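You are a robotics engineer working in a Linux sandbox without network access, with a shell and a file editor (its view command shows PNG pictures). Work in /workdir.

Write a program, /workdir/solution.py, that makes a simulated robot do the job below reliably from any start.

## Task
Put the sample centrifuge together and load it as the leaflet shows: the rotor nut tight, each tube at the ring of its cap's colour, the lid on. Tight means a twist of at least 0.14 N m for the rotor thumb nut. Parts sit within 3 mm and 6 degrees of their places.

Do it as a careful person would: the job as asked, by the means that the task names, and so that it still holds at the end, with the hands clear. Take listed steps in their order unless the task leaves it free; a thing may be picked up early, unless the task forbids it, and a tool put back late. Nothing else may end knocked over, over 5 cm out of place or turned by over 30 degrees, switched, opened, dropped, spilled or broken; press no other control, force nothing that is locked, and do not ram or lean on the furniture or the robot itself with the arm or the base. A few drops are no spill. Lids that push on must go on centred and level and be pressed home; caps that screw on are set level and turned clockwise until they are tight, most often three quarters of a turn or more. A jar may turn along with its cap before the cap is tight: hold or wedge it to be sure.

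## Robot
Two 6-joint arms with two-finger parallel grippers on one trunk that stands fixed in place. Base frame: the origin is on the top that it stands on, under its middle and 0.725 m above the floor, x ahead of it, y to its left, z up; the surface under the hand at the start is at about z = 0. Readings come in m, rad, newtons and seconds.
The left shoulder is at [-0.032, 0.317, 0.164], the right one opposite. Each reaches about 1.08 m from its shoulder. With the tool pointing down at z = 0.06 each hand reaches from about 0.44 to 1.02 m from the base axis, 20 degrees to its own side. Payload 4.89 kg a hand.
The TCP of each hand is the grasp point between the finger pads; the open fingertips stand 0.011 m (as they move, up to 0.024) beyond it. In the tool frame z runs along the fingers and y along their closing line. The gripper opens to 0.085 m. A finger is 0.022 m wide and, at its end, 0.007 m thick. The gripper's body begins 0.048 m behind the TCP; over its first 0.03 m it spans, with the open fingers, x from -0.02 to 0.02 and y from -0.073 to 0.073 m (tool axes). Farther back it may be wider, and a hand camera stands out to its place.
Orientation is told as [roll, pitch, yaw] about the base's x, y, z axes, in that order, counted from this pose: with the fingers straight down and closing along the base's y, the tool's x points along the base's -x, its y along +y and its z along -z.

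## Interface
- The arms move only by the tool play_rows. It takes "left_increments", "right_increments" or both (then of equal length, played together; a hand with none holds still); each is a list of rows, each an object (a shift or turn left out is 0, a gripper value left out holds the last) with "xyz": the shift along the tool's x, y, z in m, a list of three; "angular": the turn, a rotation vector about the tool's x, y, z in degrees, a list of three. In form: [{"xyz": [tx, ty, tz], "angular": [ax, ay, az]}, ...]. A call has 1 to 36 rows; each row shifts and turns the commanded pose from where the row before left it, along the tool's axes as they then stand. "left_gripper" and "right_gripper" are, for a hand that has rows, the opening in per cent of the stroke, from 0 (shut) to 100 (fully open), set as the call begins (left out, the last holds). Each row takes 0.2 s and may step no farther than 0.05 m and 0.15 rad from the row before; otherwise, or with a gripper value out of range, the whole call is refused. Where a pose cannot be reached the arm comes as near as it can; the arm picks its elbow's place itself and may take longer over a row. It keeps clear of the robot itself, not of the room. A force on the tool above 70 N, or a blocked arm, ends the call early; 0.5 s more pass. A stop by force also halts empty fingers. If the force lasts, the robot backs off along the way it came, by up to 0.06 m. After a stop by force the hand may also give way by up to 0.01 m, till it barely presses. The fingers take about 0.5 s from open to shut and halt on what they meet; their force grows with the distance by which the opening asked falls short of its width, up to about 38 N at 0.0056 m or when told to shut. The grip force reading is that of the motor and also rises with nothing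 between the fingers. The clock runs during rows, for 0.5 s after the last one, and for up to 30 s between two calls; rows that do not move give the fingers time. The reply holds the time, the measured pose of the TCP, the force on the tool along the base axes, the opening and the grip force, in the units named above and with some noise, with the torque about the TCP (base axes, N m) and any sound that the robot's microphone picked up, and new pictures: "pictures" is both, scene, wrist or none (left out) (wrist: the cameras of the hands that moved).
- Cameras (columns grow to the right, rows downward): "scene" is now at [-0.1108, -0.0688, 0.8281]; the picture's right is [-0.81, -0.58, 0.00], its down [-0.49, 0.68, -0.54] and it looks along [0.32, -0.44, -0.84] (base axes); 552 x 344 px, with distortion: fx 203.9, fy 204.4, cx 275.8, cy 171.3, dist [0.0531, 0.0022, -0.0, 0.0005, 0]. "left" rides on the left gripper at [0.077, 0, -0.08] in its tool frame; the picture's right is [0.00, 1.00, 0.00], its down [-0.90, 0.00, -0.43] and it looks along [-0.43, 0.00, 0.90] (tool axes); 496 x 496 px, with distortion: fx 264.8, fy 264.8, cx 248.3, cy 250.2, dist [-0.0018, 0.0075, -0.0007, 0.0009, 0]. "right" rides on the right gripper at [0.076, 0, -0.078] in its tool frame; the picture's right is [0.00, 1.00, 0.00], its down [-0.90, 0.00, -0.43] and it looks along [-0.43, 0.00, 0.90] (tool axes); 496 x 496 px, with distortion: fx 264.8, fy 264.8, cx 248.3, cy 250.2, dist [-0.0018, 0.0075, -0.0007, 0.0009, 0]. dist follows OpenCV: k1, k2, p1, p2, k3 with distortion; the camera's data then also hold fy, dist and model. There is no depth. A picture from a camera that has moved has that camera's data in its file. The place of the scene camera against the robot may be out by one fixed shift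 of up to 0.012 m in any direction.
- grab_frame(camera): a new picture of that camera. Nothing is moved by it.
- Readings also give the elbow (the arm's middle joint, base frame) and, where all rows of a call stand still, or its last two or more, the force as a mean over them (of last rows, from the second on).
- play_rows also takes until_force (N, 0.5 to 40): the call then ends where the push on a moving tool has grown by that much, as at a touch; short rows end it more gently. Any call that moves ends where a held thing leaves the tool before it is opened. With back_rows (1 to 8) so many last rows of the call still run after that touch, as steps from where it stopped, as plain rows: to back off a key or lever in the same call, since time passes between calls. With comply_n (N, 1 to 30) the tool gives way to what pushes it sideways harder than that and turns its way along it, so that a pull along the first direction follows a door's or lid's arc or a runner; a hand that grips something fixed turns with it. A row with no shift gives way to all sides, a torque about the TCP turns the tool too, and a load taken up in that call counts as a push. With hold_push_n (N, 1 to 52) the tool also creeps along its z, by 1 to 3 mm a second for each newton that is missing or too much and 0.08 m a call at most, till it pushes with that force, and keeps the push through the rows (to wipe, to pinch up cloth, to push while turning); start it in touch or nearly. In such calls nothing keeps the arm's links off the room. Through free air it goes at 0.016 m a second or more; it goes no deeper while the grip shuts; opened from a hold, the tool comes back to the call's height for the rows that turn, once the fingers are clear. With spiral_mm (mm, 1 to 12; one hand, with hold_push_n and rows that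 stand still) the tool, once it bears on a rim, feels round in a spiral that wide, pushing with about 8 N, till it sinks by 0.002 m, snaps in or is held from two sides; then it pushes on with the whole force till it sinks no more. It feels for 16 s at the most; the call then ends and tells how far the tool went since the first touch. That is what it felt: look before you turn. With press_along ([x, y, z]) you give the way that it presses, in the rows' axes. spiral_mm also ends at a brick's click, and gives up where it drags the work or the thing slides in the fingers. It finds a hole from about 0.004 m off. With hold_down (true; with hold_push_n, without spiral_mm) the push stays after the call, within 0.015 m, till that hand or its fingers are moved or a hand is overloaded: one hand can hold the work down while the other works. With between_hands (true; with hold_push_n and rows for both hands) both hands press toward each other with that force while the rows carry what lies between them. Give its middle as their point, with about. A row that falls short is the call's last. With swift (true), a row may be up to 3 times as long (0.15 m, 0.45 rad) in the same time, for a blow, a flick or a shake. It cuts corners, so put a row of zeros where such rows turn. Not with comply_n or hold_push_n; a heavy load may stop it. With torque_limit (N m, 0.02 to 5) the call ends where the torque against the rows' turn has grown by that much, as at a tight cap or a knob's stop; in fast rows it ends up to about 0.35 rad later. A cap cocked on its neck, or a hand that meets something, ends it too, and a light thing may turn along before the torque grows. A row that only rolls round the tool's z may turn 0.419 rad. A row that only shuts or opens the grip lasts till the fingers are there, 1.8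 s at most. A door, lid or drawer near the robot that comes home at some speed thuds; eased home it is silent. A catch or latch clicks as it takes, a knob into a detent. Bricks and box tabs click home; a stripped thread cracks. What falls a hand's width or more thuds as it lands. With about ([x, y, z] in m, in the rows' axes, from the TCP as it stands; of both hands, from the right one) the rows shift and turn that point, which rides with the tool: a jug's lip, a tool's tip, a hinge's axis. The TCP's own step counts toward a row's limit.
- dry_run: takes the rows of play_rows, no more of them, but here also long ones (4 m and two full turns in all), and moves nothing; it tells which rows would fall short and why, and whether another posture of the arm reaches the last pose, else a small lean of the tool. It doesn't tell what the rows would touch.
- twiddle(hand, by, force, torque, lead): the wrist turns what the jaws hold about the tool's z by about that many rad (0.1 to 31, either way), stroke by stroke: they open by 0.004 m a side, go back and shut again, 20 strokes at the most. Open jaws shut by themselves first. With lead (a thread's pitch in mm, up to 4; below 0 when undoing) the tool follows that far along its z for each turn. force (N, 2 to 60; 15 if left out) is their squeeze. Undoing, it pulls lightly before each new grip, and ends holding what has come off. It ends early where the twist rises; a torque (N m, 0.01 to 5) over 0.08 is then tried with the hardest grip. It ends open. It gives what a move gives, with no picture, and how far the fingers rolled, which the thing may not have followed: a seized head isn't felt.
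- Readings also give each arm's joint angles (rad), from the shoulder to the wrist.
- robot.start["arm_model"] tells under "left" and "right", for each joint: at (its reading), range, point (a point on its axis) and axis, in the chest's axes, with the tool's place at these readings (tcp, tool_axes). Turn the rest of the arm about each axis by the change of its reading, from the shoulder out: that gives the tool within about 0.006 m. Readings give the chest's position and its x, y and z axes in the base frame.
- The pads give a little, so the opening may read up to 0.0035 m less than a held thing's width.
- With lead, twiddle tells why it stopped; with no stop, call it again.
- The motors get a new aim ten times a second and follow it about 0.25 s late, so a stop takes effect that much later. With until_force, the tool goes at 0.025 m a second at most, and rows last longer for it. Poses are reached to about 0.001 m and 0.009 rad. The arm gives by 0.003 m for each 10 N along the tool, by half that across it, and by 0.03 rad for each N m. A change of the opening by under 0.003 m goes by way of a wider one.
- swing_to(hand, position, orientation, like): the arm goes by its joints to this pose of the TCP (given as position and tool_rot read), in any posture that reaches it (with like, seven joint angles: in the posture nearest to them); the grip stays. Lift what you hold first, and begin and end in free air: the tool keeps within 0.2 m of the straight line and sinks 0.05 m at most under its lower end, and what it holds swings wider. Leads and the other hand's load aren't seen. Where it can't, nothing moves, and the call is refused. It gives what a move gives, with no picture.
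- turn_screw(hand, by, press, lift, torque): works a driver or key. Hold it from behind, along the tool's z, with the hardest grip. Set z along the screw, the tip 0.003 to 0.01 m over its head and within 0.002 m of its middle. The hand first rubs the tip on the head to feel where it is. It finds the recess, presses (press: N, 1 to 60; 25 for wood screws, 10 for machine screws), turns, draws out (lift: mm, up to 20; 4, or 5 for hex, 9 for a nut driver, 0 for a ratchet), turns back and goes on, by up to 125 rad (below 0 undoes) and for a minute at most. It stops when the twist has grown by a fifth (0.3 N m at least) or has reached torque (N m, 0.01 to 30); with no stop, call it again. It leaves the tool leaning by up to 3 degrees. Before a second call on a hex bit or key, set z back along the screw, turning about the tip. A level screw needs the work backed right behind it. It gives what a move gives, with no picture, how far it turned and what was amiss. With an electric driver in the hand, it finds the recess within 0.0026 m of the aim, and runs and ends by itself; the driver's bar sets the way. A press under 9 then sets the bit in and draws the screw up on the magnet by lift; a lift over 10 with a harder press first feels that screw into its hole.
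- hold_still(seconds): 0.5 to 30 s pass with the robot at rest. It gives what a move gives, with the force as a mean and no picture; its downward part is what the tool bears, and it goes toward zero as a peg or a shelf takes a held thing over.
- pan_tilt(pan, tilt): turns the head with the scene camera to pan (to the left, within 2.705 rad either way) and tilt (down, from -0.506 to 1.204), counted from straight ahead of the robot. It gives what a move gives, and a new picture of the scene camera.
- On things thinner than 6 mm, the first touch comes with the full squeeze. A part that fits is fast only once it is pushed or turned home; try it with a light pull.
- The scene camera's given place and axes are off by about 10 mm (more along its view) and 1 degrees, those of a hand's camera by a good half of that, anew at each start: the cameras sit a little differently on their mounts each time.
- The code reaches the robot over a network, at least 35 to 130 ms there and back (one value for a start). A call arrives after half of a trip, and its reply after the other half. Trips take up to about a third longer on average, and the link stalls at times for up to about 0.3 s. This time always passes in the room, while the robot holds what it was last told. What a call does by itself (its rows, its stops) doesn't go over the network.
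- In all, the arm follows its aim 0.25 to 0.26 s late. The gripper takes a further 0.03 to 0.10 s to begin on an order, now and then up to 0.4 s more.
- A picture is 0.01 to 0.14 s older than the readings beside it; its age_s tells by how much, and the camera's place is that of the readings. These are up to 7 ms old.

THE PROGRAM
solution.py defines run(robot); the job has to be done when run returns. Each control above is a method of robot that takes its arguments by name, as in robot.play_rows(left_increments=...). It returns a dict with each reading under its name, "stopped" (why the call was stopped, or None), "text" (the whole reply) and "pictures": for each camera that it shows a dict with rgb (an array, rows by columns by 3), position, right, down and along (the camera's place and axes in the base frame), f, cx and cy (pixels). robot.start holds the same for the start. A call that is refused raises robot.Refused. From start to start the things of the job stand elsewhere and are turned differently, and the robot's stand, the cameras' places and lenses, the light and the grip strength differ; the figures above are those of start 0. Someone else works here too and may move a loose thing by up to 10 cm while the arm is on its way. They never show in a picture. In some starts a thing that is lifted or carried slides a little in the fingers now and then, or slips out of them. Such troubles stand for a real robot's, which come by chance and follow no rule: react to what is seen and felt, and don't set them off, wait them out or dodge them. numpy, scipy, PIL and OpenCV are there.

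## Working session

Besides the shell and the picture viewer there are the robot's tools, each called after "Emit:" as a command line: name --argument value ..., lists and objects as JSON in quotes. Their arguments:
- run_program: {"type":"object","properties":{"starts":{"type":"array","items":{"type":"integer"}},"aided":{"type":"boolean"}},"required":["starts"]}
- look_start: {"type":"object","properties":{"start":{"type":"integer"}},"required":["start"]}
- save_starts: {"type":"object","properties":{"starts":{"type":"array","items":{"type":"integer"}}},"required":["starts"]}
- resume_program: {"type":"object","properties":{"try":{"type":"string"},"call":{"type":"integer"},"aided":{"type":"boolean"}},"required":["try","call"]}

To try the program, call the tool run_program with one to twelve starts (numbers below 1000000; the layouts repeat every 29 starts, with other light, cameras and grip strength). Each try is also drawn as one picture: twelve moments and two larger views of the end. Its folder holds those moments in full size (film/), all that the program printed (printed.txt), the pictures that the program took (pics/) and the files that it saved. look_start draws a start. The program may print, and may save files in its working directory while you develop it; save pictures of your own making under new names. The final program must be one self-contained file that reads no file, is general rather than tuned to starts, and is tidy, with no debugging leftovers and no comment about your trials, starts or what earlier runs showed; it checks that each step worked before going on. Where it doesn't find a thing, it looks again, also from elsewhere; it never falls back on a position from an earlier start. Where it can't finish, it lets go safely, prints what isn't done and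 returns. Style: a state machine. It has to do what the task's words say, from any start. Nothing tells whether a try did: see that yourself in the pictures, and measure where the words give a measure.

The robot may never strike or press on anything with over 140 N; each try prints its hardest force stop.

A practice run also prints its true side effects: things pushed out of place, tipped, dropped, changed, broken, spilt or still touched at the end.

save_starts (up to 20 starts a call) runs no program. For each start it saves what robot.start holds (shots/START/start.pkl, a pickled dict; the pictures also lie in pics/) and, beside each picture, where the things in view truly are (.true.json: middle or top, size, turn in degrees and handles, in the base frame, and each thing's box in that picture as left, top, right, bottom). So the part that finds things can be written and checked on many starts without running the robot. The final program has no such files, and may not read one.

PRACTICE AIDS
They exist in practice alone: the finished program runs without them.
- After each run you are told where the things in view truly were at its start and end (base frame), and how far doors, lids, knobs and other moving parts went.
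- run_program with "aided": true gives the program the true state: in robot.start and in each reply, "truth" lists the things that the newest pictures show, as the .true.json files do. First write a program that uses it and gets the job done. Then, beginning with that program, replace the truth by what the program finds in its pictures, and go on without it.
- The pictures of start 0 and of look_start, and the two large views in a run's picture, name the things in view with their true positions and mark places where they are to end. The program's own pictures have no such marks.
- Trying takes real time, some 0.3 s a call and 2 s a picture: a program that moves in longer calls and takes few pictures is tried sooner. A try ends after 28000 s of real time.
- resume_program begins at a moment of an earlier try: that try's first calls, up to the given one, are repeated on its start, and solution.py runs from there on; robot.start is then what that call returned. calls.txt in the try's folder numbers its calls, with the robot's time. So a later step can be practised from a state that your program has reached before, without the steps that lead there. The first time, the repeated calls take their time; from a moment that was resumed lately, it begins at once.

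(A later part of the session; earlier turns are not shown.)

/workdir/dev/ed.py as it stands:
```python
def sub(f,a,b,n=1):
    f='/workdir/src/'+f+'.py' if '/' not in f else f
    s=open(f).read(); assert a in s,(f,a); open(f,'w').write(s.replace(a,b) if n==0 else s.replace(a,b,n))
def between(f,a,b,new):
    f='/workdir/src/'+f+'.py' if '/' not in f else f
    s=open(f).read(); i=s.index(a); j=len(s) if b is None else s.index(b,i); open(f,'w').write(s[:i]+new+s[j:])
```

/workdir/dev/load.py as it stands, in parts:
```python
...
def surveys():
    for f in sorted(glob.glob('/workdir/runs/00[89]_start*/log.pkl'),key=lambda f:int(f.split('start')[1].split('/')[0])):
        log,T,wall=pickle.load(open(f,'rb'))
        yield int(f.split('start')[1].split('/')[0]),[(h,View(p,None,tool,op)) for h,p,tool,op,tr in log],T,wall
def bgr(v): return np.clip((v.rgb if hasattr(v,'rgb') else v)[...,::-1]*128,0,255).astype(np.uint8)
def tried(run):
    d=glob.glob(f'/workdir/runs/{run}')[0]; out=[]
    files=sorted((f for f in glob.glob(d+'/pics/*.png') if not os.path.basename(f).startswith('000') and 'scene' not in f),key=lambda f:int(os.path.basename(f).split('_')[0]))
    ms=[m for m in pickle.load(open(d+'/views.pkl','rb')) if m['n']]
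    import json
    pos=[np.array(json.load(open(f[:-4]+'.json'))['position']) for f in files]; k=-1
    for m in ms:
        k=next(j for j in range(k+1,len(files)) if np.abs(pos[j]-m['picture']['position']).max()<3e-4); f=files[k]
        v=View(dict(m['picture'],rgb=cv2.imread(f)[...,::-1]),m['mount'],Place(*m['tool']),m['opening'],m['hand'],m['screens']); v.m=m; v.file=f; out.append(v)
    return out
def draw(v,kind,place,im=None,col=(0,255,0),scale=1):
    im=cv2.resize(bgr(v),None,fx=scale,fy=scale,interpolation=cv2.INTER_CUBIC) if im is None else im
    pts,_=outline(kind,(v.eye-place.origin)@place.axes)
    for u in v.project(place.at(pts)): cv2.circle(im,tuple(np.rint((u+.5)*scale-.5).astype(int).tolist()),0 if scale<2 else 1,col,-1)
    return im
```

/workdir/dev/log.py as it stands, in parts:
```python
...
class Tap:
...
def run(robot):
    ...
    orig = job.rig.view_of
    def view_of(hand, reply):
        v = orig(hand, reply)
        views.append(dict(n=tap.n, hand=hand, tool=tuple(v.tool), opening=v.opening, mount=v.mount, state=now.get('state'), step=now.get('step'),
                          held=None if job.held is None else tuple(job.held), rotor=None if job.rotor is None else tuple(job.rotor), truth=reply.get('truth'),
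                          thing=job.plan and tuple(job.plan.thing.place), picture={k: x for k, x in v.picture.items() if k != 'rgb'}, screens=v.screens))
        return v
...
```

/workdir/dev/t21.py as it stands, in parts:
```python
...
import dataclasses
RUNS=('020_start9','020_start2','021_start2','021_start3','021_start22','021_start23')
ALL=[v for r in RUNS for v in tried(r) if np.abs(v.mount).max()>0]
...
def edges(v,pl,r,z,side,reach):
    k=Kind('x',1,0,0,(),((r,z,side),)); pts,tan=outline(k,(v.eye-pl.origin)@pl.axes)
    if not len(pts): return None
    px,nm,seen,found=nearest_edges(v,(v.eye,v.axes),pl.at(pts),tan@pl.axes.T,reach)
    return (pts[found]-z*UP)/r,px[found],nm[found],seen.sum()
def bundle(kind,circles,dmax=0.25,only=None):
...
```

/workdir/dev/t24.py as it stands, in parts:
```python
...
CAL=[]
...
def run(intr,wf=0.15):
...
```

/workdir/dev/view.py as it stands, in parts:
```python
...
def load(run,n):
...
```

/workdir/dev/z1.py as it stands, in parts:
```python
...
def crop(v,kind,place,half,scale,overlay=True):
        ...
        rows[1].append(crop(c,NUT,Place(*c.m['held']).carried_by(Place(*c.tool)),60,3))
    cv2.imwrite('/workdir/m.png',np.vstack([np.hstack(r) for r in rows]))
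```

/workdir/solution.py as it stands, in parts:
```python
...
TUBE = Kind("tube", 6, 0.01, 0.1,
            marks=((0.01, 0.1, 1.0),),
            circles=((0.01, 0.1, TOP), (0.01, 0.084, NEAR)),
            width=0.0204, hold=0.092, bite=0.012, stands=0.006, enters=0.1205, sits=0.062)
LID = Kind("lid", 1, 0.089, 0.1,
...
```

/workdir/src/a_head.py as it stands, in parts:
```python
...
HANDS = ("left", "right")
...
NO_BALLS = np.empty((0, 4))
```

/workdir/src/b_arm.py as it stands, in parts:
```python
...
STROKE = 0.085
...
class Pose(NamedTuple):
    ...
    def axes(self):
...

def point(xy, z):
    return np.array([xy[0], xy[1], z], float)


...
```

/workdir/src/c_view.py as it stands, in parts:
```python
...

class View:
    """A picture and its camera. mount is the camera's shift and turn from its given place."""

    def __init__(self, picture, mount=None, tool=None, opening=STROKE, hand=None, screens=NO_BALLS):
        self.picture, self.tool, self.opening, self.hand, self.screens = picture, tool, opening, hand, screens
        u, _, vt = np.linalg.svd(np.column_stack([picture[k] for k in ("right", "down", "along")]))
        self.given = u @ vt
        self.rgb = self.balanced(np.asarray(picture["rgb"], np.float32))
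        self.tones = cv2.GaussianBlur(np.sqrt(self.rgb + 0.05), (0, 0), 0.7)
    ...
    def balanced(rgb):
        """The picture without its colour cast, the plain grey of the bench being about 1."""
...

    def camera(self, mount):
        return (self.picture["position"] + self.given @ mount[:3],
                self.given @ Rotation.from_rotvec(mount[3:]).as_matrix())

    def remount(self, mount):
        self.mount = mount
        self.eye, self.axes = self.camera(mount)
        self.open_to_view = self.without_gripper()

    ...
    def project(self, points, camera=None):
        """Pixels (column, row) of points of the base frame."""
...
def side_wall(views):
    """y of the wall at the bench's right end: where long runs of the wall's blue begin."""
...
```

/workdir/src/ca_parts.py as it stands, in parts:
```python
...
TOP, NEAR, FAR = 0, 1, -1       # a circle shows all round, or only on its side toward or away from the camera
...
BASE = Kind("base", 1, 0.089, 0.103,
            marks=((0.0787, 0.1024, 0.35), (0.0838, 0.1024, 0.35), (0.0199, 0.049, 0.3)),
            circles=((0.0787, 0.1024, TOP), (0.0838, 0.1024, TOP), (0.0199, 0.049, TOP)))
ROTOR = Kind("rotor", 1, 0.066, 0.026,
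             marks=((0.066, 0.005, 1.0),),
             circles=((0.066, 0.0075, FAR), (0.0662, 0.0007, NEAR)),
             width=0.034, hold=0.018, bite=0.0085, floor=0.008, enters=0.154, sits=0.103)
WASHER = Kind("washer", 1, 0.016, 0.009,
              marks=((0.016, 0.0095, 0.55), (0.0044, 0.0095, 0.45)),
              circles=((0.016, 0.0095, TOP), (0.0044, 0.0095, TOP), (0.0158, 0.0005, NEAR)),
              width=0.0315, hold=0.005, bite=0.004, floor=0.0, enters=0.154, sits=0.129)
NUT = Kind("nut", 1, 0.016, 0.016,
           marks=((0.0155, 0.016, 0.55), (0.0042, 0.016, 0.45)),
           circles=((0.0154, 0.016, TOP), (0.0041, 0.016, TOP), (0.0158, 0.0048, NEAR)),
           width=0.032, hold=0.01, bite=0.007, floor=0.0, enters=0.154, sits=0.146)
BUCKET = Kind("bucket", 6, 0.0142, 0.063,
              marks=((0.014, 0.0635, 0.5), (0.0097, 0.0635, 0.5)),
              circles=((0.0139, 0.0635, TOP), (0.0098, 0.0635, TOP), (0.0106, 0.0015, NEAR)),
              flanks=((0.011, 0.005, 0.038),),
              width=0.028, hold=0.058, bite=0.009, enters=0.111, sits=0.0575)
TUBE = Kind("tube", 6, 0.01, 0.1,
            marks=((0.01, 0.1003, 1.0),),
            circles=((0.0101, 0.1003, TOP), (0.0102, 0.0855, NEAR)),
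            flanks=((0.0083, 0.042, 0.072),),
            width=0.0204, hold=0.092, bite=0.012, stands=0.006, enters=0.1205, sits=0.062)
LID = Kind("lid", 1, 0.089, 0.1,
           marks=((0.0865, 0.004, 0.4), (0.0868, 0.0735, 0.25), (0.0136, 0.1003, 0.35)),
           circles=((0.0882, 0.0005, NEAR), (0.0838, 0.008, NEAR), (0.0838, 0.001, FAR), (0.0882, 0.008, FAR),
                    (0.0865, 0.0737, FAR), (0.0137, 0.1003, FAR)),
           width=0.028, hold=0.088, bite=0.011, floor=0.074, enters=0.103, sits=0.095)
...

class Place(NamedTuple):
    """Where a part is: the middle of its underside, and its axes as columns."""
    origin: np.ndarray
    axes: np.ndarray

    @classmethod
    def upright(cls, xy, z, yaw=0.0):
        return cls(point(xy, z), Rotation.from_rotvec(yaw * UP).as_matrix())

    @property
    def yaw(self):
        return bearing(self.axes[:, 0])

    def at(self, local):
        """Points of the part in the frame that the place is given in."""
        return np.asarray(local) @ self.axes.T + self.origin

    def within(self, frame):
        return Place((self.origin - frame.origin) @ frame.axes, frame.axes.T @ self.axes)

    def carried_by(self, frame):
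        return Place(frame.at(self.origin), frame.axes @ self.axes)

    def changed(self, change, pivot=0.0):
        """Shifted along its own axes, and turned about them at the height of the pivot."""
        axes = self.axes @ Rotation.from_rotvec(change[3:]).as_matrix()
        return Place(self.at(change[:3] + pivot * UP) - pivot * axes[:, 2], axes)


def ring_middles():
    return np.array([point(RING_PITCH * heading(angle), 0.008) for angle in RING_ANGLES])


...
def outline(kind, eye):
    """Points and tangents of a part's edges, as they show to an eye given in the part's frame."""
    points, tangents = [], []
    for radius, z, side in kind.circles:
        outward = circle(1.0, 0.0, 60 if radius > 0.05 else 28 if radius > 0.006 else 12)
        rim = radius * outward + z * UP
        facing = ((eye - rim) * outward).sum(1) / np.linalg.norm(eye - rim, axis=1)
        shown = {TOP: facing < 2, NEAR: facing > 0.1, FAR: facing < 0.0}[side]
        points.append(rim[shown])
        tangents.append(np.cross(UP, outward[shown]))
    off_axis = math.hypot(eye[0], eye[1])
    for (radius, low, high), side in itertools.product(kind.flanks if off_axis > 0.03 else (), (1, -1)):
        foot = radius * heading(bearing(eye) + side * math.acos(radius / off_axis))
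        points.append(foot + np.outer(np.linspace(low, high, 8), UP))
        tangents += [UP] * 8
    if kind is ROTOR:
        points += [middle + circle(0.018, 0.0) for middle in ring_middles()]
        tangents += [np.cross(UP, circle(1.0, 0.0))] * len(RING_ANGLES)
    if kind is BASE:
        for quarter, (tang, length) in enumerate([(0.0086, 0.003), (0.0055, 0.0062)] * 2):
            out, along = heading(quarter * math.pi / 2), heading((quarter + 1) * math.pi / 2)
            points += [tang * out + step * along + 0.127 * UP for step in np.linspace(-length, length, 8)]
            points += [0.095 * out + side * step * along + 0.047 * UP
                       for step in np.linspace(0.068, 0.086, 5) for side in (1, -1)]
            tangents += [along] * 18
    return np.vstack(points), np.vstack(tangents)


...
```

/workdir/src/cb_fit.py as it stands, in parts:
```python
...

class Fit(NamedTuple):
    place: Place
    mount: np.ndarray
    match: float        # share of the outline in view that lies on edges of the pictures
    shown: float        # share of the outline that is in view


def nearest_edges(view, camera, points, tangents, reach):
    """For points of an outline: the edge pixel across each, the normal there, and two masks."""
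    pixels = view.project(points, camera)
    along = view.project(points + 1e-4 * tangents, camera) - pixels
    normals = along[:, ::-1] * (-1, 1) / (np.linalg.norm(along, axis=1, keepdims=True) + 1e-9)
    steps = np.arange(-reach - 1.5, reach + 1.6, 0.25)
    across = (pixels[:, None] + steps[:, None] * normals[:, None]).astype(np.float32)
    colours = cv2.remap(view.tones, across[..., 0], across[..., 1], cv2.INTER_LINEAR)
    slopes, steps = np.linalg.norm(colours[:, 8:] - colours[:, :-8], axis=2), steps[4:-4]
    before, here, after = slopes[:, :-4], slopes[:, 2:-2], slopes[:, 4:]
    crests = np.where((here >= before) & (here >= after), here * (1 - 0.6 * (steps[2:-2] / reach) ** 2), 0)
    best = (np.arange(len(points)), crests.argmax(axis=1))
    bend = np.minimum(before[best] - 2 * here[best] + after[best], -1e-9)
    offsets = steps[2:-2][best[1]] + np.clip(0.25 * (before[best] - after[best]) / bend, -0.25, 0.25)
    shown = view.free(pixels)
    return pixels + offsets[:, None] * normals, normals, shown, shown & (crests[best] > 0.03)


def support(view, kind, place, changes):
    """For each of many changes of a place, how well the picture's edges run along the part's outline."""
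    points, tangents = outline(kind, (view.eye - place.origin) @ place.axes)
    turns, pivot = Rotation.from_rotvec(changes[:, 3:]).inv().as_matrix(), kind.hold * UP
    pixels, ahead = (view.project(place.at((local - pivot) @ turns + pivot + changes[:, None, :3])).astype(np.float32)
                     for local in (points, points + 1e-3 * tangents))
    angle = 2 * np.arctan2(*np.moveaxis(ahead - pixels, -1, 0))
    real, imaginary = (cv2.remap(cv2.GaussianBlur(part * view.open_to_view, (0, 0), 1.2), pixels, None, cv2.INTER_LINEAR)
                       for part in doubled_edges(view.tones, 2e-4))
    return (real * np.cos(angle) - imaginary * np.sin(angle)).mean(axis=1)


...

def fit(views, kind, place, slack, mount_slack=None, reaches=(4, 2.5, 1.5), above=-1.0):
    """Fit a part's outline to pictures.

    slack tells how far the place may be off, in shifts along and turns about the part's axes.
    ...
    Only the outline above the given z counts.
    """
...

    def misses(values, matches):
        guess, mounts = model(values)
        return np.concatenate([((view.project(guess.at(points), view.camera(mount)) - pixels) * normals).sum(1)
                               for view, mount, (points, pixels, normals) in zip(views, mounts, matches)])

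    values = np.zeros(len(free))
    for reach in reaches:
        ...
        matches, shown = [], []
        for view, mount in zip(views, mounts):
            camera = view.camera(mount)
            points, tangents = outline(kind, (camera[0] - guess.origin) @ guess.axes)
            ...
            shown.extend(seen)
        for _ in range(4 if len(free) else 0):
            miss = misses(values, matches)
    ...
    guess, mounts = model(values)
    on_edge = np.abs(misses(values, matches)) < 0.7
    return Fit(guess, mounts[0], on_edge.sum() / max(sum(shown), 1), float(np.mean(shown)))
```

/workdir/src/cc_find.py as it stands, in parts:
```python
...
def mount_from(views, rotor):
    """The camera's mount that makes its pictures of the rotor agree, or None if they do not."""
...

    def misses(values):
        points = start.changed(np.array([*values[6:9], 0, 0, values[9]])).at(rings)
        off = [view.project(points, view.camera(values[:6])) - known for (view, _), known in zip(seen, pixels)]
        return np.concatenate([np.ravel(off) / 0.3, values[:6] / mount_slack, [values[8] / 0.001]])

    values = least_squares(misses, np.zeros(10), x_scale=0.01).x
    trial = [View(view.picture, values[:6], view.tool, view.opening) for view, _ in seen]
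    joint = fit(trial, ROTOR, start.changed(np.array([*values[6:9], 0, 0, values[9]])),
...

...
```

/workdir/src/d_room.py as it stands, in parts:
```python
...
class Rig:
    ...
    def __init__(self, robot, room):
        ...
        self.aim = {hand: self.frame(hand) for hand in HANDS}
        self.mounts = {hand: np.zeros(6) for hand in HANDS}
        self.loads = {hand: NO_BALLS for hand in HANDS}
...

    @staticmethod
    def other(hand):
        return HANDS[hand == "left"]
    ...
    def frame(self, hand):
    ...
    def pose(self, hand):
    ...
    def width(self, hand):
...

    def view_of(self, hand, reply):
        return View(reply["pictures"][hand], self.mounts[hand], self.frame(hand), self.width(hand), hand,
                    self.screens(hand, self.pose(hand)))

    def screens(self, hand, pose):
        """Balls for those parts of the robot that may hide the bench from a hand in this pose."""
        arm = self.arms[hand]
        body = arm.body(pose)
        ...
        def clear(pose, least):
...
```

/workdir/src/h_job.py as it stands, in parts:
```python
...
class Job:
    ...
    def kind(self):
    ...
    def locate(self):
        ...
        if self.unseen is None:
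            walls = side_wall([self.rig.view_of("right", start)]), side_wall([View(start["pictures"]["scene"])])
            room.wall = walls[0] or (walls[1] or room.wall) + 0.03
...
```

```bash
cd /workdir/dev; cat > t26.py <<'E'
import t24
from t24 import *
def rigid(v,lens,rot=True):
    cam=lens.carried_by(v.tool); v.picture=dict(v.picture,position=cam.origin)
    if rot: v.given=cam.axes
    v.remount(v.mount)
for rot in (False,True):
    for r,h,c,m,pl,tc in CAL:
        if not rot:
            L=[Place(v.picture['position'],v.given).within(v.tool) for v in c]
            c[0].lens=Place(np.mean([l.origin for l in L],0),Rotation.from_matrix([l.axes for l in L]).mean().as_matrix())
        for v in c: rigid(v,c[0].lens,rot)
    run((1e-7,1e-7,1e-7),1.0)
E
python3 t26.py | cut -c1-130
```

```text
q [-2.6142 -2.4554 -0.1993 -0.3274 -0.1496 -0.1868 -0.6917 -0.1841]
t9 l 5 dm [ 1.5 -0.3  2.2 -1.4 -5.1  9. ] k [0. 0. 0.] med [0.11 0.17] rotor-true [-0.4 -0.1 -0.1]
t9 r 5 dm [ 0.7 -1.1  2.1 -3.7 -1.9  4. ] k [ 0. -0.  0.] med [0.14 0.2 ] rotor-true [-0.2 -0.2  0.6]
t2 l 6 dm [ 0.1  0.7 -0.7  1.9 -0.3  0.1] k [-0. -0. -0.] med [0.15 0.26] rotor-true [-0.3  0.3  0.3]
t2 r 6 dm [-0.1  0.1  0.   0.4  0.3 -0.2] k [-0. -0. -0.] med [0.18 0.22] rotor-true [-0.4  0.2 -0. ]
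t3 l 6 dm [-0.6  0.1 -0.1  0.7  0.6  2.1] k [-0.  0. -0.] med [0.15 0.25] rotor-true [ 0.  -0.5  0.3]
t3 r 6 dm [-0.3 -0.2 -0.2 -0.5  1.3 -0.7] k [-0. -0.  0.] med [0.13 0.2 ] rotor-true [ 0.  -0.5  0.4]
t22 l 6 dm [-0.3  0.3 -0.7  0.3  0.4  0.7] k [ 0. -0. -0.] med [0.13 0.17] rotor-true [-0.2 -0.4  0.2]
t22 r 6 dm [-0.2  0.2 -0.1  0.8  0.8 -1. ] k [ 0. -0.  0.] med [0.15 0.24] rotor-true [-0.1 -0.5  0.4]
t23 l 6 dm [-0.1  0.3 -0.2  0.5  0.5 -0.7] k [-0.  0. -0.] med [0.18 0.23] rotor-true [-0.2 -0.3 -0.1]
t23 r 6 dm [ 0.1 -0.1 -0.2 -0.4 -0.3  0.9] k [ 0. -0. -0.] med [0.11 0.15] rotor-true [-0.2 -0.1  0.2]
q [-2.4442 -2.2772 -0.2588 -0.369  -0.1341 -0.1622 -0.5731 -0.1625]
t9 l 5 dm [ 1.5 -0.5  2.2 -2.3 -5.2  9.3] k [0. 0. 0.] med [0.1 0.1] rotor-true [-0.5 -0.4 -0.1]
t9 r 5 dm [ 0.7 -1.2  2.2 -4.  -1.7  3.9] k [ 0. -0.  0.] med [0.14 0.13] rotor-true [-0.4 -0.4  0.5]
t2 l 6 dm [ 0.2  0.6 -0.6  1.8 -0.6  0.7] k [-0.  0. -0.] med [0.15 0.17] rotor-true [0.  0.6 0.2]
t2 r 6 dm [ 0.2 -0.   0.1  0.1 -1.4  2.1] k [ 0. -0. -0.] med [0.18 0.2 ] rotor-true [-0.1  0.4 -0.2]
t3 l 6 dm [-0.7 -0.   0.   0.8  0.8  1.7] k [-0. -0. -0.] med [0.14 0.14] rotor-true [ 0.4 -0.3  0.1]
t3 r 6 dm [-0.2 -0.4 -0.  -1.   0.9 -0.3] k [ 0. -0.  0.] med [0.14 0.14] rotor-true [ 0.2 -0.4  0.4]
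t22 l 6 dm [-0.3  0.2 -0.6  0.3  0.8  0.2] k [-0. -0. -0.] med [0.14 0.14] rotor-true [ 0.  -0.5 -0. ]
t22 r 6 dm [-0.1  0.1 -0.1  0.4  0.3 -0.4] k [-0. -0. -0.] med [0.14 0.17] rotor-true [ 0.  -0.6  0.1]
t23 l 6 dm [-0.1  0.2 -0.1  0.5  0.6 -0.5] k [-0.  0. -0.] med [0.18 0.17] rotor-true [-0.3 -0.4 -0.2]
t23 r 6 dm [-0.2 -0.3 -0.2 -1.   0.8 -1.1] k [-0. -0. -0.] med [0.12 0.11] rotor-true [-0.3 -0.3  0.3]
```

```bash
cd /workdir/dev; python3 - <<'E'
from ed import *
between('c_view','class View:','    @staticmethod\n    def balanced','''def camera_of(picture):
    """The place that a picture gives for its camera."""
    u, _, vt = np.linalg.svd(np.column_stack([picture[k] for k in ("right", "down", "along")]))
    return Place(np.array(picture["position"], float), u @ vt)


class View:
    """A picture and its camera. mount is the camera's shift and turn from its given place."""

    def __init__(self, picture, given, mount=(0.0,) * 6, tool=None, opening=STROKE, hand=None, screens=NO_BALLS):
        self.picture, self.given, self.tool = picture, given, tool
        self.opening, self.hand, self.screens = opening, hand, screens
        self.rgb = self.balanced(np.asarray(picture["rgb"], np.float32))
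        self.tones = cv2.GaussianBlur(np.sqrt(self.rgb + 0.05), (0, 0), 0.7)
        self.remount(np.array(mount))

''')
between('c_view','    def camera(self, mount):','    def remount','')
sub('c_view','self.eye, self.axes = self.camera(mount)','self.eye, self.axes = self.given.changed(mount)')
sub('cb_fit','view.camera(mount)','view.given.changed(mount)',0)
sub('cc_find','view.camera(values[:6])','view.given.changed(values[:6])')
sub('cc_find','View(view.picture, values[:6], view.tool, view.opening)','View(view.picture, view.given, values[:6], view.tool, view.opening)')
sub('d_room','''        self.mounts = {hand''','''        self.lenses = {hand: camera_of(robot.start["pictures"][hand]).within(self.frame(hand)) for hand in HANDS}
        self.mounts = {hand''')
between('d_room','    def view_of','    def screens','''    def view_of(self, hand, reply):
        """A hand's picture. Its camera's place is reckoned from the tool's, which reads more exactly."""
        tool = self.frame(hand)
        return View(reply["pictures"][hand], self.lenses[hand].carried_by(tool), self.mounts[hand], tool,
                    self.width(hand), hand, self.screens(hand, self.pose(hand)))

''')
sub('h_job','''            walls = side_wall([self.rig.view_of("right", start)]), side_wall([View(start["pictures"]["scene"])])''','''            scene = start["pictures"]["scene"]
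            walls = side_wall([self.rig.view_of("right", start)]), side_wall([View(scene, camera_of(scene))])''')
# Place moves ahead of the views
s=open('/workdir/src/ca_parts.py').read(); i=s.index('class Place'); j=s.index('def ring_middles'); place=s[i:j]
open('/workdir/src/ca_parts.py','w').write(s[:i]+s[j:])
sub('b_arm','def point(xy, z):',place.replace('Where a part is: the middle of its underside, and its axes as columns.','Where a thing is: its origin (of a part, the middle of its underside), and its axes as columns.')+'def point(xy, z):')
# pad edges
sub('cb_fit','class Fit(','''PAD_EDGES = np.array([[(0.0107, 0.0450, 0.0081), (0.0107, 0.0485, 0.0081)],
                      [(0.0080, 0.0425, 0.0105), (-0.005, 0.0425, 0.0105)],
                      [(-0.0107, 0.04265, 0.003), (-0.0107, 0.04265, -0.022)]])     # of an open finger, tool frame


class Fit(''')
between('cb_fit','def fit(views','    values = np.zeros(len(free))','''def pad_outline(view):
    """Points and tangents of the edges of the wide open fingers."""
    starts, ends = view.tool.at(np.vstack([PAD_EDGES, PAD_EDGES * (1, -1, 1)]).swapaxes(0, 1))
    tangents = (ends - starts) / np.linalg.norm(ends - starts, axis=1, keepdims=True)
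    return np.vstack(np.linspace(starts, ends, 10)), np.tile(tangents, (10, 1))


def fit(views, kind, place, slack, mount_slack=None, reaches=(4, 2.5, 1.5), above=-1.0):
    """Fit a part's outline, as far as it is above the given z, to pictures.

    slack tells how far the place may be off, in shifts along and turns about the part's axes.
    With mount_slack, the mount of the camera that took all the pictures is fitted too, also by the open fingers.
    """
    slack = np.concatenate([slack, np.zeros(6) if mount_slack is None else mount_slack])
    free = np.flatnonzero(slack)

    def model(values):
        change = np.zeros(12)
        change[free] = values * slack[free]
        return place.changed(change[:6], kind.hold), [view.mount + change[6:] for view in views]

    def misses(values, matches):
        guess, mounts = model(values)
        return np.concatenate([
            ((views[index].project(guess.at(points) if on_part else points, views[index].given.changed(mounts[index]))
              - pixels) * normals).sum(1) for index, on_part, points, pixels, normals in matches])

''')
between('cb_fit','        for view, mount in zip(views, mounts):\n            camera','        for _ in range(4 if','''        for index, view in enumerate(views):
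            camera = view.given.changed(mounts[index])
            points, tangents = outline(kind, (camera.origin - guess.origin) @ guess.axes)
            high = guess.at(points)[:, 2] > above
            pixels, normals, found = nearest_edges(view, camera, guess.at(points), tangents @ guess.axes.T, reach)
            seen = view.free(view.project(guess.at(points), camera))
            found &= seen & high
            matches.append((index, True, points[found], pixels[found], normals[found]))
            shown.extend(seen[high])
            if mount_slack is not None:
                points, tangents = pad_outline(view)
                pixels, normals, found = nearest_edges(view, camera, points, tangents, reach)
                matches.append((index, False, points[found], pixels[found], normals[found]))
''')
sub('cb_fit','on_edge = np.abs(misses(values, matches)) < 0.7','on_edge = np.abs(misses(values, [match for match in matches if match[1]])) < 0.7')
sub('cb_fit','the edge pixel across each, the normal there, and two masks.','the edge pixel across each, the normal there, and whether that edge is clear.')
between('cb_fit','    shown = view.free(pixels)\n    return pixels +','\n\ndef support','''    return pixels + offsets[:, None] * normals, normals, crests[best] > 0.03
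''')
sub('/workdir/dev/log.py',"tool=tuple(v.tool),","tool=tuple(v.tool), given=tuple(v.given),")
between('/workdir/dev/load.py',"        v=View(dict(m['picture']","def draw","""        tool=Place(*m['tool'])
        if 'given' not in m: lens.setdefault(m['hand'],camera_of(m['picture']).within(tool))
        v=View(dict(m['picture'],rgb=cv2.imread(f)[...,::-1]),Place(*m['given']) if 'given' in m else lens[m['hand']].carried_by(tool),m['mount'],tool,m['opening'],m['hand'],m['screens']); v.m=m; v.file=f; out.append(v)
    if lens:
        mf=d+'/mounts.pkl'
        if not os.path.exists(mf):
            ms={}
            for h in HANDS:
                c=[v for v in out if v.hand==h and v.m['state']=='calibrate'][-6:]
                t=[t for v in c for t in v.m['truth'] if t['name']=='rotor'][0]
                ms[h]=mount_from(c,Place.upright(t['centre'],0))
            pickle.dump(ms,open(mf,'wb'))
        ms=pickle.load(open(mf,'rb'))
        for v in out: v.remount(ms[v.hand])
    return out
""")
sub('/workdir/dev/load.py',"; out=[]\n","; out=[]; lens={}\n")
sub('/workdir/dev/load.py',"View(p,None,tool,op)","View(p,camera_of(p),tool=Place(*tool),opening=op)")
sub('/workdir/dev/t21.py',"px,nm,seen,found=nearest_edges(v,(v.eye,v.axes),pl.at(pts),tan@pl.axes.T,reach)","px,nm,found=nearest_edges(v,(v.eye,v.axes),pl.at(pts),tan@pl.axes.T,reach); seen=v.free(px); found&=seen")
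sub('/workdir/dev/t21.py',"'020_start2',","")
E
python3 t19.py 020_start9 021_start2 021_start3 021_start23 | awk '{print}' | cut -c1-110; python3 -c "
from t21 import *
for k in (WASHER,NUT,BUCKET,TUBE): bundle(k,k.circles,0.22)
bundle(LID,LID.circles,0.4)
"
```

```text
t9 31 rotor true [1.5 0.1 5.3] 0 meas [ 1.3 -0.1  5. ] [-0. -0. -1.] m 0.94 1.8s
t9 49 rotor true [ 1.1 -0.7  2. ] 1 meas [ 0.6 -0.5  1.6] [ 0. -1.  0.] m 0.96 0.0s
t9 61 washer true [ 0.4 -0.3  0. ] 0 meas [0.7 0.  0. ] [-0.  0. -0.] m 0.84 0.0s
t9 75 nut true [ 1.1 -0.1 -0.7] 2 meas [0.5 0.  0.6] [-0.  0. -0.] m 0.78 0.4s
t9 98 bucket 1 true [1.  0.1 0.4] 1 meas [ 0.3 -0.5  0.3] [ 1. -0. -0.] m 0.86 0.0s
t9 106 bucket 1 true [-3.6 -0.6  2.4] 4 meas [-4.2 -1.   2.4] [ 1. -5. -0.] m 0.87 0.6s
t9 118 bucket 2 true [-0.4  0.2  0. ] 1 meas [-0.3  0.3 -0. ] [-1. -1. -0.] m 0.93 0.0s
t9 130 bucket 3 true [0.6 0.  0.3] 1 meas [ 0.4 -0.4  0.2] [ 0. -0.  0.] m 0.82 0.0s
t9 145 bucket 4 true [ 0.1 -0.4  0.5] 0 meas [-0.8 -0.3  0.4] [ 0. -1.  0.] m 0.89 0.0s
t9 159 bucket 5 true [-0.6 -0.3 -0.5] 1 meas [-0.5 -0.2 -0.4] [0. 0. 0.] m 0.74 0.5s
t9 173 bucket 6 true [ 1.   0.1 -0.2] 0 meas [0.1 0.1 0.6] [-0. -1.  0.] m 0.85 0.0s
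t9 185 tube 1 true [-0.3  0.1  0.4] 0 meas [ 0.4 -0.2  0.7] [ 0. -0.  0.] m 0.72 0.4s
t9 197 tube 2 true [-0.3 -0.7 -0.7] 1 meas [ 1.4 -0.2  0.3] [0. 2. 0.] m 0.79 0.4s
t9 208 tube 3 true [ 0.2  0.2 -0.4] 0 meas [ 0.4 -0.1  0.7] [ 0. -0.  0.] m 0.82 0.0s
t9 221 tube 4 true [-0.2 -0.2  0.5] 0 meas [ 0.2 -0.2  0.3] [ 0.  1. -0.] m 0.68 0.4s
t9 233 tube 5 true [ 0.8 -0.3  0. ] 0 meas [ 1.1 -0.1  0.3] [0. 1. 0.] m 0.89 0.0s
t9 245 tube 6 true [ 1.7  0.  -0.3] 0 meas [1.6 0.2 0.7] [-0.  0. -0.] m 0.81 0.0s
t9 258 lid true [ 5.2 -0.2 -0.2] 0 meas [ 6.  -0.   0.2] [-0. -1.  0.] m 0.82 1.4s
t2 44 rotor true [-0.8 -0.3  0.1] 0 meas [-0.6 -0.  -0.2] [0. 0. 0.] m 0.95 0.0s
t2 57 washer true [-0.5  0.6  0.2] 0 meas [-0.4 -0.   0.6] [-0.  1. -0.] m 0.85 0.0s
t2 73 nut true [-1.   0.1 -0.3] 2 meas [-3.9 -0.1  3.9] [-1.  0.  0.] m 0.95 0.4s
t3 28 rotor true [-0.7  0.1  0.5] 0 meas [-0.8  0.  -0.4] [-0. -0. -0.] m 0.93 0.0s
t3 42 washer true [-0.2 -0.3  0. ] 0 meas [ 0.2 -0.   0.3] [ 0. -0.  0.] m 1.00 0.0s
t3 51 washer true [1.7 0.  0.2] 0 meas [ 0.9 -0.   0.7] [ 0.  1. -0.] m 0.89 0.0s
t3 63 nut true [ 1.1 -0.3 -0. ] 2 meas [0.1 0.2 0.4] [0. 0. 0.] m 0.77 0.3s
t3 73 nut true [-1.1  0.5 -0.7] 1 meas [-2.6 -0.1  0.7] [ 0.  1. -0.] m 0.83 0.3s
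t3 104 bucket 1 true [1.4 0.  0.6] 0 meas [ 0.7 -0.   1.1] [ 0. -1.  0.] m 0.90 0.0s
t3 118 bucket 2 true [-1.  -0.8 -0.7] 1 meas [-1.6 -0.4  0.3] [ 0. -0.  0.] m 0.89 0.5s
t3 133 bucket 3 true [ 0.6  0.3 -0.2] 1 meas [0.  0.2 1.2] [-0. -1. -0.] m 0.75 0.5s
t3 148 bucket 4 true [0.8 0.7 0.2] 1 meas [0.2 0.2 0.6] [-0. -1.  0.] m 0.63 0.6s
t3 163 bucket 5 true [ 17.7  -0.8 -20.2] 24 meas [ 11.4  -0.1 -10.8] [-0. 26. -0.] m 0.61 0.6s
t3 172 bucket 5 true [ 21.2  -0.4 -21.8] 35 meas [ 0.1 -0.   0.2] [0. 0. 0.] m 0.25 0.5s
t3 179 bucket 5 true [ 22.   -0.3 -23.1] 35 meas [-0.2 -0.7 -0.3] [ 0. -0.  0.] m 0.18 0.5s
t23 38 rotor true [ 0.7  0.4 -0.2] 0 meas [ 0.3 -0.  -0.4] [-0. -0.  0.] m 0.93 0.0s
t23 51 washer true [-1.3  0.   0.2] 0 meas [-0.5  0.1  0.1] [0. 1. 0.] m 0.79 0.4s
t23 65 nut true [-0.7  0.3 -0.7] 1 meas [-0.6 -0.1  0.2] [-0.  1. -0.] m 0.79 0.3s
t23 92 bucket 1 true [ 1.3 -0.3  0.2] 1 meas [ 0.7 -0.3  1. ] [ 0. -0. -0.] m 0.93 0.0s
t23 105 bucket 2 true [ 1.4  0.3 -0. ] 0 meas [ 0.5 -0.1  1.1] [-0. -0.  0.] m 0.94 0.0s
t23 117 bucket 3 true [ 2.1 -0.3 -0.5] 0 meas [ 0.7 -0.2  0.8] [ 0. -0. -0.] m 0.81 0.0s
t23 130 bucket 4 true [ 1.  -0.5 -0.3] 0 meas [ 0.1 -0.1  1.1] [ 0. -1.  0.] m 0.87 0.0s
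t23 146 bucket 5 true [ 0.9 -0.6 -0.2] 1 meas [ 0.2 -0.6  0.9] [ 1. -1. -0.] m 0.99 0.0s
t23 161 bucket 6 true [0.8 0.2 0.7] 0 meas [ 0.6  0.2 -0.1] [-0. -0. -0.] m 0.78 0.6s
t23 174 tube 1 true [ 1.1 -0.1  0.3] 1 meas [4.3 0.6 1.7] [-1.  5.  0.] m 0.81 0.6s
t23 185 tube 2 true [ 1.4  0.3 -0. ] 0 meas [5.1 0.9 0.5] [-1.  6.  0.] m 0.77 0.6s
t23 198 tube 3 true [ 2.   0.9 -0.1] 1 meas [4.4 0.3 1.6] [-0.  5.  0.] m 0.76 0.4s
t23 211 tube 4 true [ 1.4 -0.5 -0. ] 1 meas [ 0.9 -0.5  1.1] [0. 0. 0.] m 0.79 0.5s
t23 223 tube 5 true [ 1.  -0.3  0.2] 1 meas [ 2.  -0.4  0.7] [0. 2. 0.] m 0.68 0.4s
t23 236 tube 6 true [ 0.9 -0.7 -0.2] 1 meas [ 1.1 -0.2  1. ] [0. 1. 0.] m 0.79 0.4s
t23 246 lid true [-0.8 -0.5 -0. ] 0 meas [ 0.1 -0.3  0.4] [ 0. -1.  0.] m 0.86 0.0s
washer 25 views D rms [0.38 0.22 0.2 ] mean z -0.05
    (0.016, 0.0095, 0) -> [0.0161 0.0088] match 0.97
    (0.0044, 0.0095, 0) -> [0.0044 0.009 ] match 0.88
    (0.0158, 0.0005, 1) -> [ 0.0143 -0.0038] match 0.70
nut 58 views D rms [0.25 0.22 0.11] mean z -0.01
    (0.0154, 0.016, 0) -> [0.0153 0.0163] match 0.77
    (0.0041, 0.016, 0) -> [0.0031 0.0154] match 0.82
    (0.0158, 0.0048, 1) -> [0.016  0.0062] match 0.64
bucket 41 views D rms [0.27 0.31 0.17] mean z -0.01
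    (0.0139, 0.0635, 0) -> [0.0139 0.0632] match 0.94
    (0.0098, 0.0635, 0) -> [0.0099 0.0634] match 0.84
    (0.0106, 0.0015, 1) -> [0.0112 0.0048] match 0.66
tube 101 views D rms [0.37 0.31 0.14] mean z 0.0
    (0.0101, 0.1003, 0) -> [0.01   0.0996] match 0.82
    (0.0102, 0.0855, 1) -> [0.0101 0.0846] match 0.91
lid 7 views D rms [0.35 0.35 0.48] mean z 0.17
    (0.0882, 0.0005, 1) -> [0.0886 0.0013] match 1.00
    (0.0838, 0.008, 1) -> [0.0837 0.0077] match 1.00
    (0.0838, 0.001, -1) -> [0.0835 0.0012] match 0.81
    (0.0882, 0.008, -1) -> [0.0882 0.0077] match 0.88
    (0.0865, 0.0737, -1) -> [0.0863 0.0739] match 0.72
    (0.0137, 0.1003, -1) -> [0.0138 0.0996] match 0.99
```

```bash
cd /workdir/dev; python3 - <<'E'
import t21
from t21 import *
from z1 import crop
s0=t21.samples
t21.samples=lambda k,d:[s for s in s0(k,d) if s[2] or s[1].origin[2]<0.03]
bundle(NUT,((0.0155,0.0155,FAR),(0.0147,0.016,NEAR),(0.0041,0.016,TOP),(0.0158,0.005,NEAR)),0.2)
bundle(WASHER,((0.016,0.009,FAR),(0.016,0.009,NEAR),(0.0044,0.009,TOP),(0.0158,0.0,NEAR)),0.2,True)
bundle(BUCKET,BUCKET.circles[:2]+((0.0108,0.003,NEAR),),0.2,True)
bundle(TUBE,TUBE.circles+((0.006,0.002,NEAR),),0.2,True)
ims=[]
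for v,pl,h in s0(TUBE,0.2):
    if h: ims.append(crop(v,dataclasses.replace(TUBE,circles=TUBE.circles+((0.006,0.002,NEAR),)),pl.changed(np.array([0,0,0,0,0,0])),55,3)[:,60:270])
cv2.imwrite('/workdir/m.png',np.hstack(ims[::2]))
E
```

```text
nut 6 views D rms [0.33 0.3  0.11] mean z 0.02
    (0.0155, 0.0155, -1) -> [0.0161 0.0148] match 0.90
    (0.0147, 0.016, 1) -> [0.0163 0.0183] match 0.56
    (0.0041, 0.016, 0) -> [0.0043 0.016 ] match 1.00
    (0.0158, 0.005, 1) -> [0.016  0.0057] match 0.80
washer 5 views D rms [0.37 0.31 0.2 ] mean z 0.0
    (0.016, 0.009, -1) -> [0.0161 0.0084] match 1.00
    (0.016, 0.009, 1) -> [0.0162 0.0092] match 0.97
    (0.0044, 0.009, 0) -> [0.0045 0.0088] match 0.83
    (0.0158, 0.0, 1) -> [ 0.0155 -0.0012] match 0.77
bucket 16 views D rms [0.34 0.25 0.22] mean z 0.0
    (0.0139, 0.0635, 0) -> [0.0139 0.0633] match 0.90
    (0.0098, 0.0635, 0) -> [0.0098 0.0635] match 0.85
    (0.0108, 0.003, 1) -> [0.0109 0.0042] match 0.66
tube 12 views D rms [0.39 0.3  0.22] mean z 0.01
    (0.0101, 0.1003, 0) -> [0.0098 0.0999] match 0.79
    (0.0102, 0.0855, 1) -> [0.01   0.0845] match 0.98
    (0.006, 0.002, 1) -> [0.0059 0.0065] match 0.66
```

View /workdir/m.png

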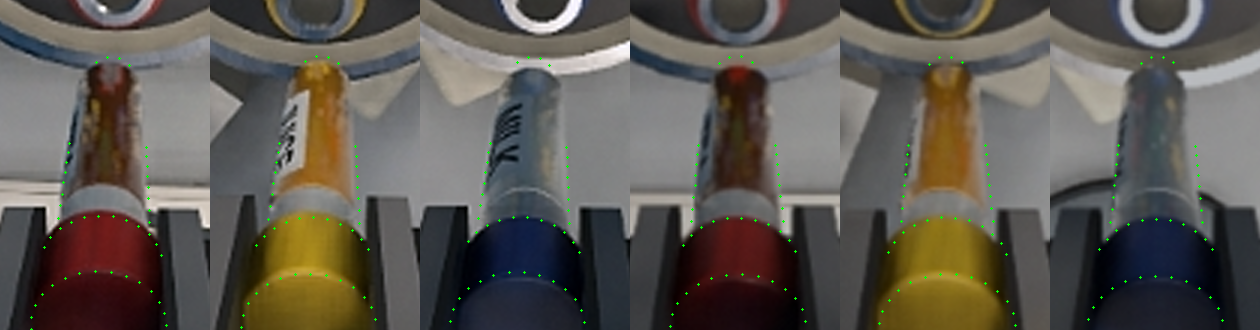

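```bash
cd /workdir/dev; python3 - <<'E'
from ed import *
sub('ca_parts','''marks=((0.016, 0.0095, 0.55), (0.0044, 0.0095, 0.45)),
              circles=((0.016, 0.0095, TOP), (0.0044, 0.0095, TOP), (0.0158, 0.0005, NEAR)),''','''marks=((0.016, 0.009, 0.55), (0.0044, 0.009, 0.45)),
              circles=((0.0161, 0.0088, TOP), (0.0044, 0.0089, TOP), (0.016, -0.0003, NEAR)),''')
sub('ca_parts','((0.0154, 0.016, TOP), (0.0041, 0.016, TOP), (0.0158, 0.0048, NEAR))','((0.016, 0.015, FAR), (0.0043, 0.016, TOP), (0.016, 0.0057, NEAR))')
sub('ca_parts','((0.0139, 0.0635, TOP), (0.0098, 0.0635, TOP), (0.0106, 0.0015, NEAR))','((0.0139, 0.0633, TOP), (0.0098, 0.0634, TOP), (0.011, 0.004, NEAR))')
sub('ca_parts','''marks=((0.01, 0.1003, 1.0),),
            circles=((0.0101, 0.1003, TOP), (0.0102, 0.0855, NEAR)),
            flanks=((0.0083, 0.042, 0.072),),''','''marks=((0.01, 0.1, 1.0),),
            circles=((0.0099, 0.0997, TOP), (0.01, 0.0845, NEAR), (0.0063, 0.007, NEAR)),
            flanks=((0.008, 0.035, 0.072),),''')
sub('ca_parts','''((0.0882, 0.0005, NEAR), (0.0838, 0.008, NEAR), (0.0838, 0.001, FAR), (0.0882, 0.008, FAR),
                    (0.0865, 0.0737, FAR), (0.0137, 0.1003, FAR))''','''((0.0884, 0.001, NEAR), (0.0836, 0.0077, NEAR), (0.0836, 0.001, FAR), (0.0883, 0.0077, FAR),
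                    (0.0863, 0.0739, FAR), (0.0138, 0.0997, FAR))''')
sub('ca_parts',"28 if radius > 0.006 else 12","28 if radius > 0.005 else 16")
E
python3 t19.py 020_start9 021_start2 021_start3 021_start23 | grep "nut\|tube\|wash" | cut -c1-110; python3 -c "
from t21 import *
bundle(BASE,BASE.circles,0.3)
bundle(ROTOR,ROTOR.circles,0.3)
"
```

```text
t9 61 washer true [ 0.4 -0.3  0. ] 0 meas [ 0.2 -0.   0. ] [-0.  0. -0.] m 0.88 0.0s
t9 75 nut true [ 1.1 -0.1 -0.7] 2 meas [0.8 0.  0.2] [ 0. -0. -0.] m 0.97 0.0s
t9 185 tube 1 true [-0.3  0.1  0.4] 0 meas [ 0.5 -0.3 -0.1] [ 0. -0.  0.] m 0.84 0.0s
t9 197 tube 2 true [-0.3 -0.7 -0.7] 1 meas [-0.2 -0.5 -0.1] [0. 0. 0.] m 0.67 0.7s
t9 208 tube 3 true [ 0.2  0.2 -0.4] 0 meas [ 0.4 -0.2 -0.3] [ 0. -1.  0.] m 0.92 0.0s
t9 221 tube 4 true [-0.2 -0.2  0.5] 0 meas [-0.5 -0.5 -0.4] [ 0. -0. -0.] m 0.82 0.0s
t9 233 tube 5 true [ 0.8 -0.3  0. ] 0 meas [ 0.4 -0.2 -0.5] [0. 0. 0.] m 0.88 0.0s
t9 245 tube 6 true [ 1.7  0.  -0.3] 0 meas [ 1.3 -0.1 -0.1] [-0. -0. -0.] m 0.73 0.6s
t2 57 washer true [-0.5  0.6  0.2] 0 meas [-0.7  0.   0.4] [-0.  1. -0.] m 0.77 0.8s
t2 73 nut true [-1.   0.1 -0.3] 2 meas [-1.1 -0.2 -0.2] [-0.  0.  0.] m 0.81 0.0s
t3 42 washer true [-0.2 -0.3  0. ] 0 meas [ 0.2 -0.   0.3] [0. 0. 0.] m 1.00 0.0s
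t3 51 washer true [1.7 0.  0.2] 0 meas [0.6 0.1 0.4] [ 0.  1. -0.] m 0.83 0.0s
t3 63 nut true [ 1.1 -0.3 -0. ] 2 meas [1.1 0.3 0.2] [0. 0. 0.] m 0.76 0.5s
t3 73 nut true [-1.1  0.5 -0.7] 1 meas [-1.3  0.1 -0.7] [ 0.  0. -0.] m 0.94 0.0s
t23 51 washer true [-1.3  0.   0.2] 0 meas [-1.  0.  0.] [0. 1. 0.] m 0.72 0.7s
t23 65 nut true [-0.7  0.3 -0.7] 1 meas [-0.5 -0.1  0. ] [-0.  1. -0.] m 0.97 0.0s
t23 174 tube 1 true [ 1.1 -0.1  0.3] 1 meas [ 0.4 -0.2  0.6] [ 0. -1.  0.] m 0.76 0.8s
t23 185 tube 2 true [ 1.4  0.3 -0. ] 0 meas [ 0.4 -0.   0.4] [-0. -0. -0.] m 0.84 0.0s
t23 198 tube 3 true [ 2.   0.9 -0.1] 1 meas [0.9 0.6 0.5] [-1. -0. -0.] m 0.78 0.7s
t23 211 tube 4 true [ 1.4 -0.5 -0. ] 1 meas [ 0.9 -0.6  0.2] [ 1. -0.  0.] m 0.85 0.0s
t23 223 tube 5 true [ 1.  -0.3  0.2] 1 meas [ 0.4 -0.5  0.2] [ 0. -0.  0.] m 0.61 0.7s
t23 236 tube 6 true [ 0.9 -0.7 -0.2] 1 meas [ 0.4 -0.1  0.2] [ 0. -0.  0.] m 0.77 0.9s
base 45 views D rms [0.23 0.18 0.19] mean z -0.0
    (0.0787, 0.1024, 0) -> [0.0778 0.1033] match 0.97
    (0.0838, 0.1024, 0) -> [0.0869 0.0973] match 0.55
    (0.0199, 0.049, 0) -> [0.0197 0.0487] match 0.25
rotor 138 views D rms [0.3  0.38 0.27] mean z 0.02
    (0.066, 0.0075, -1) -> [0.0659 0.0079] match 0.89
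    (0.0662, 0.0007, 1) -> [0.0661 0.0008] match 0.96
```

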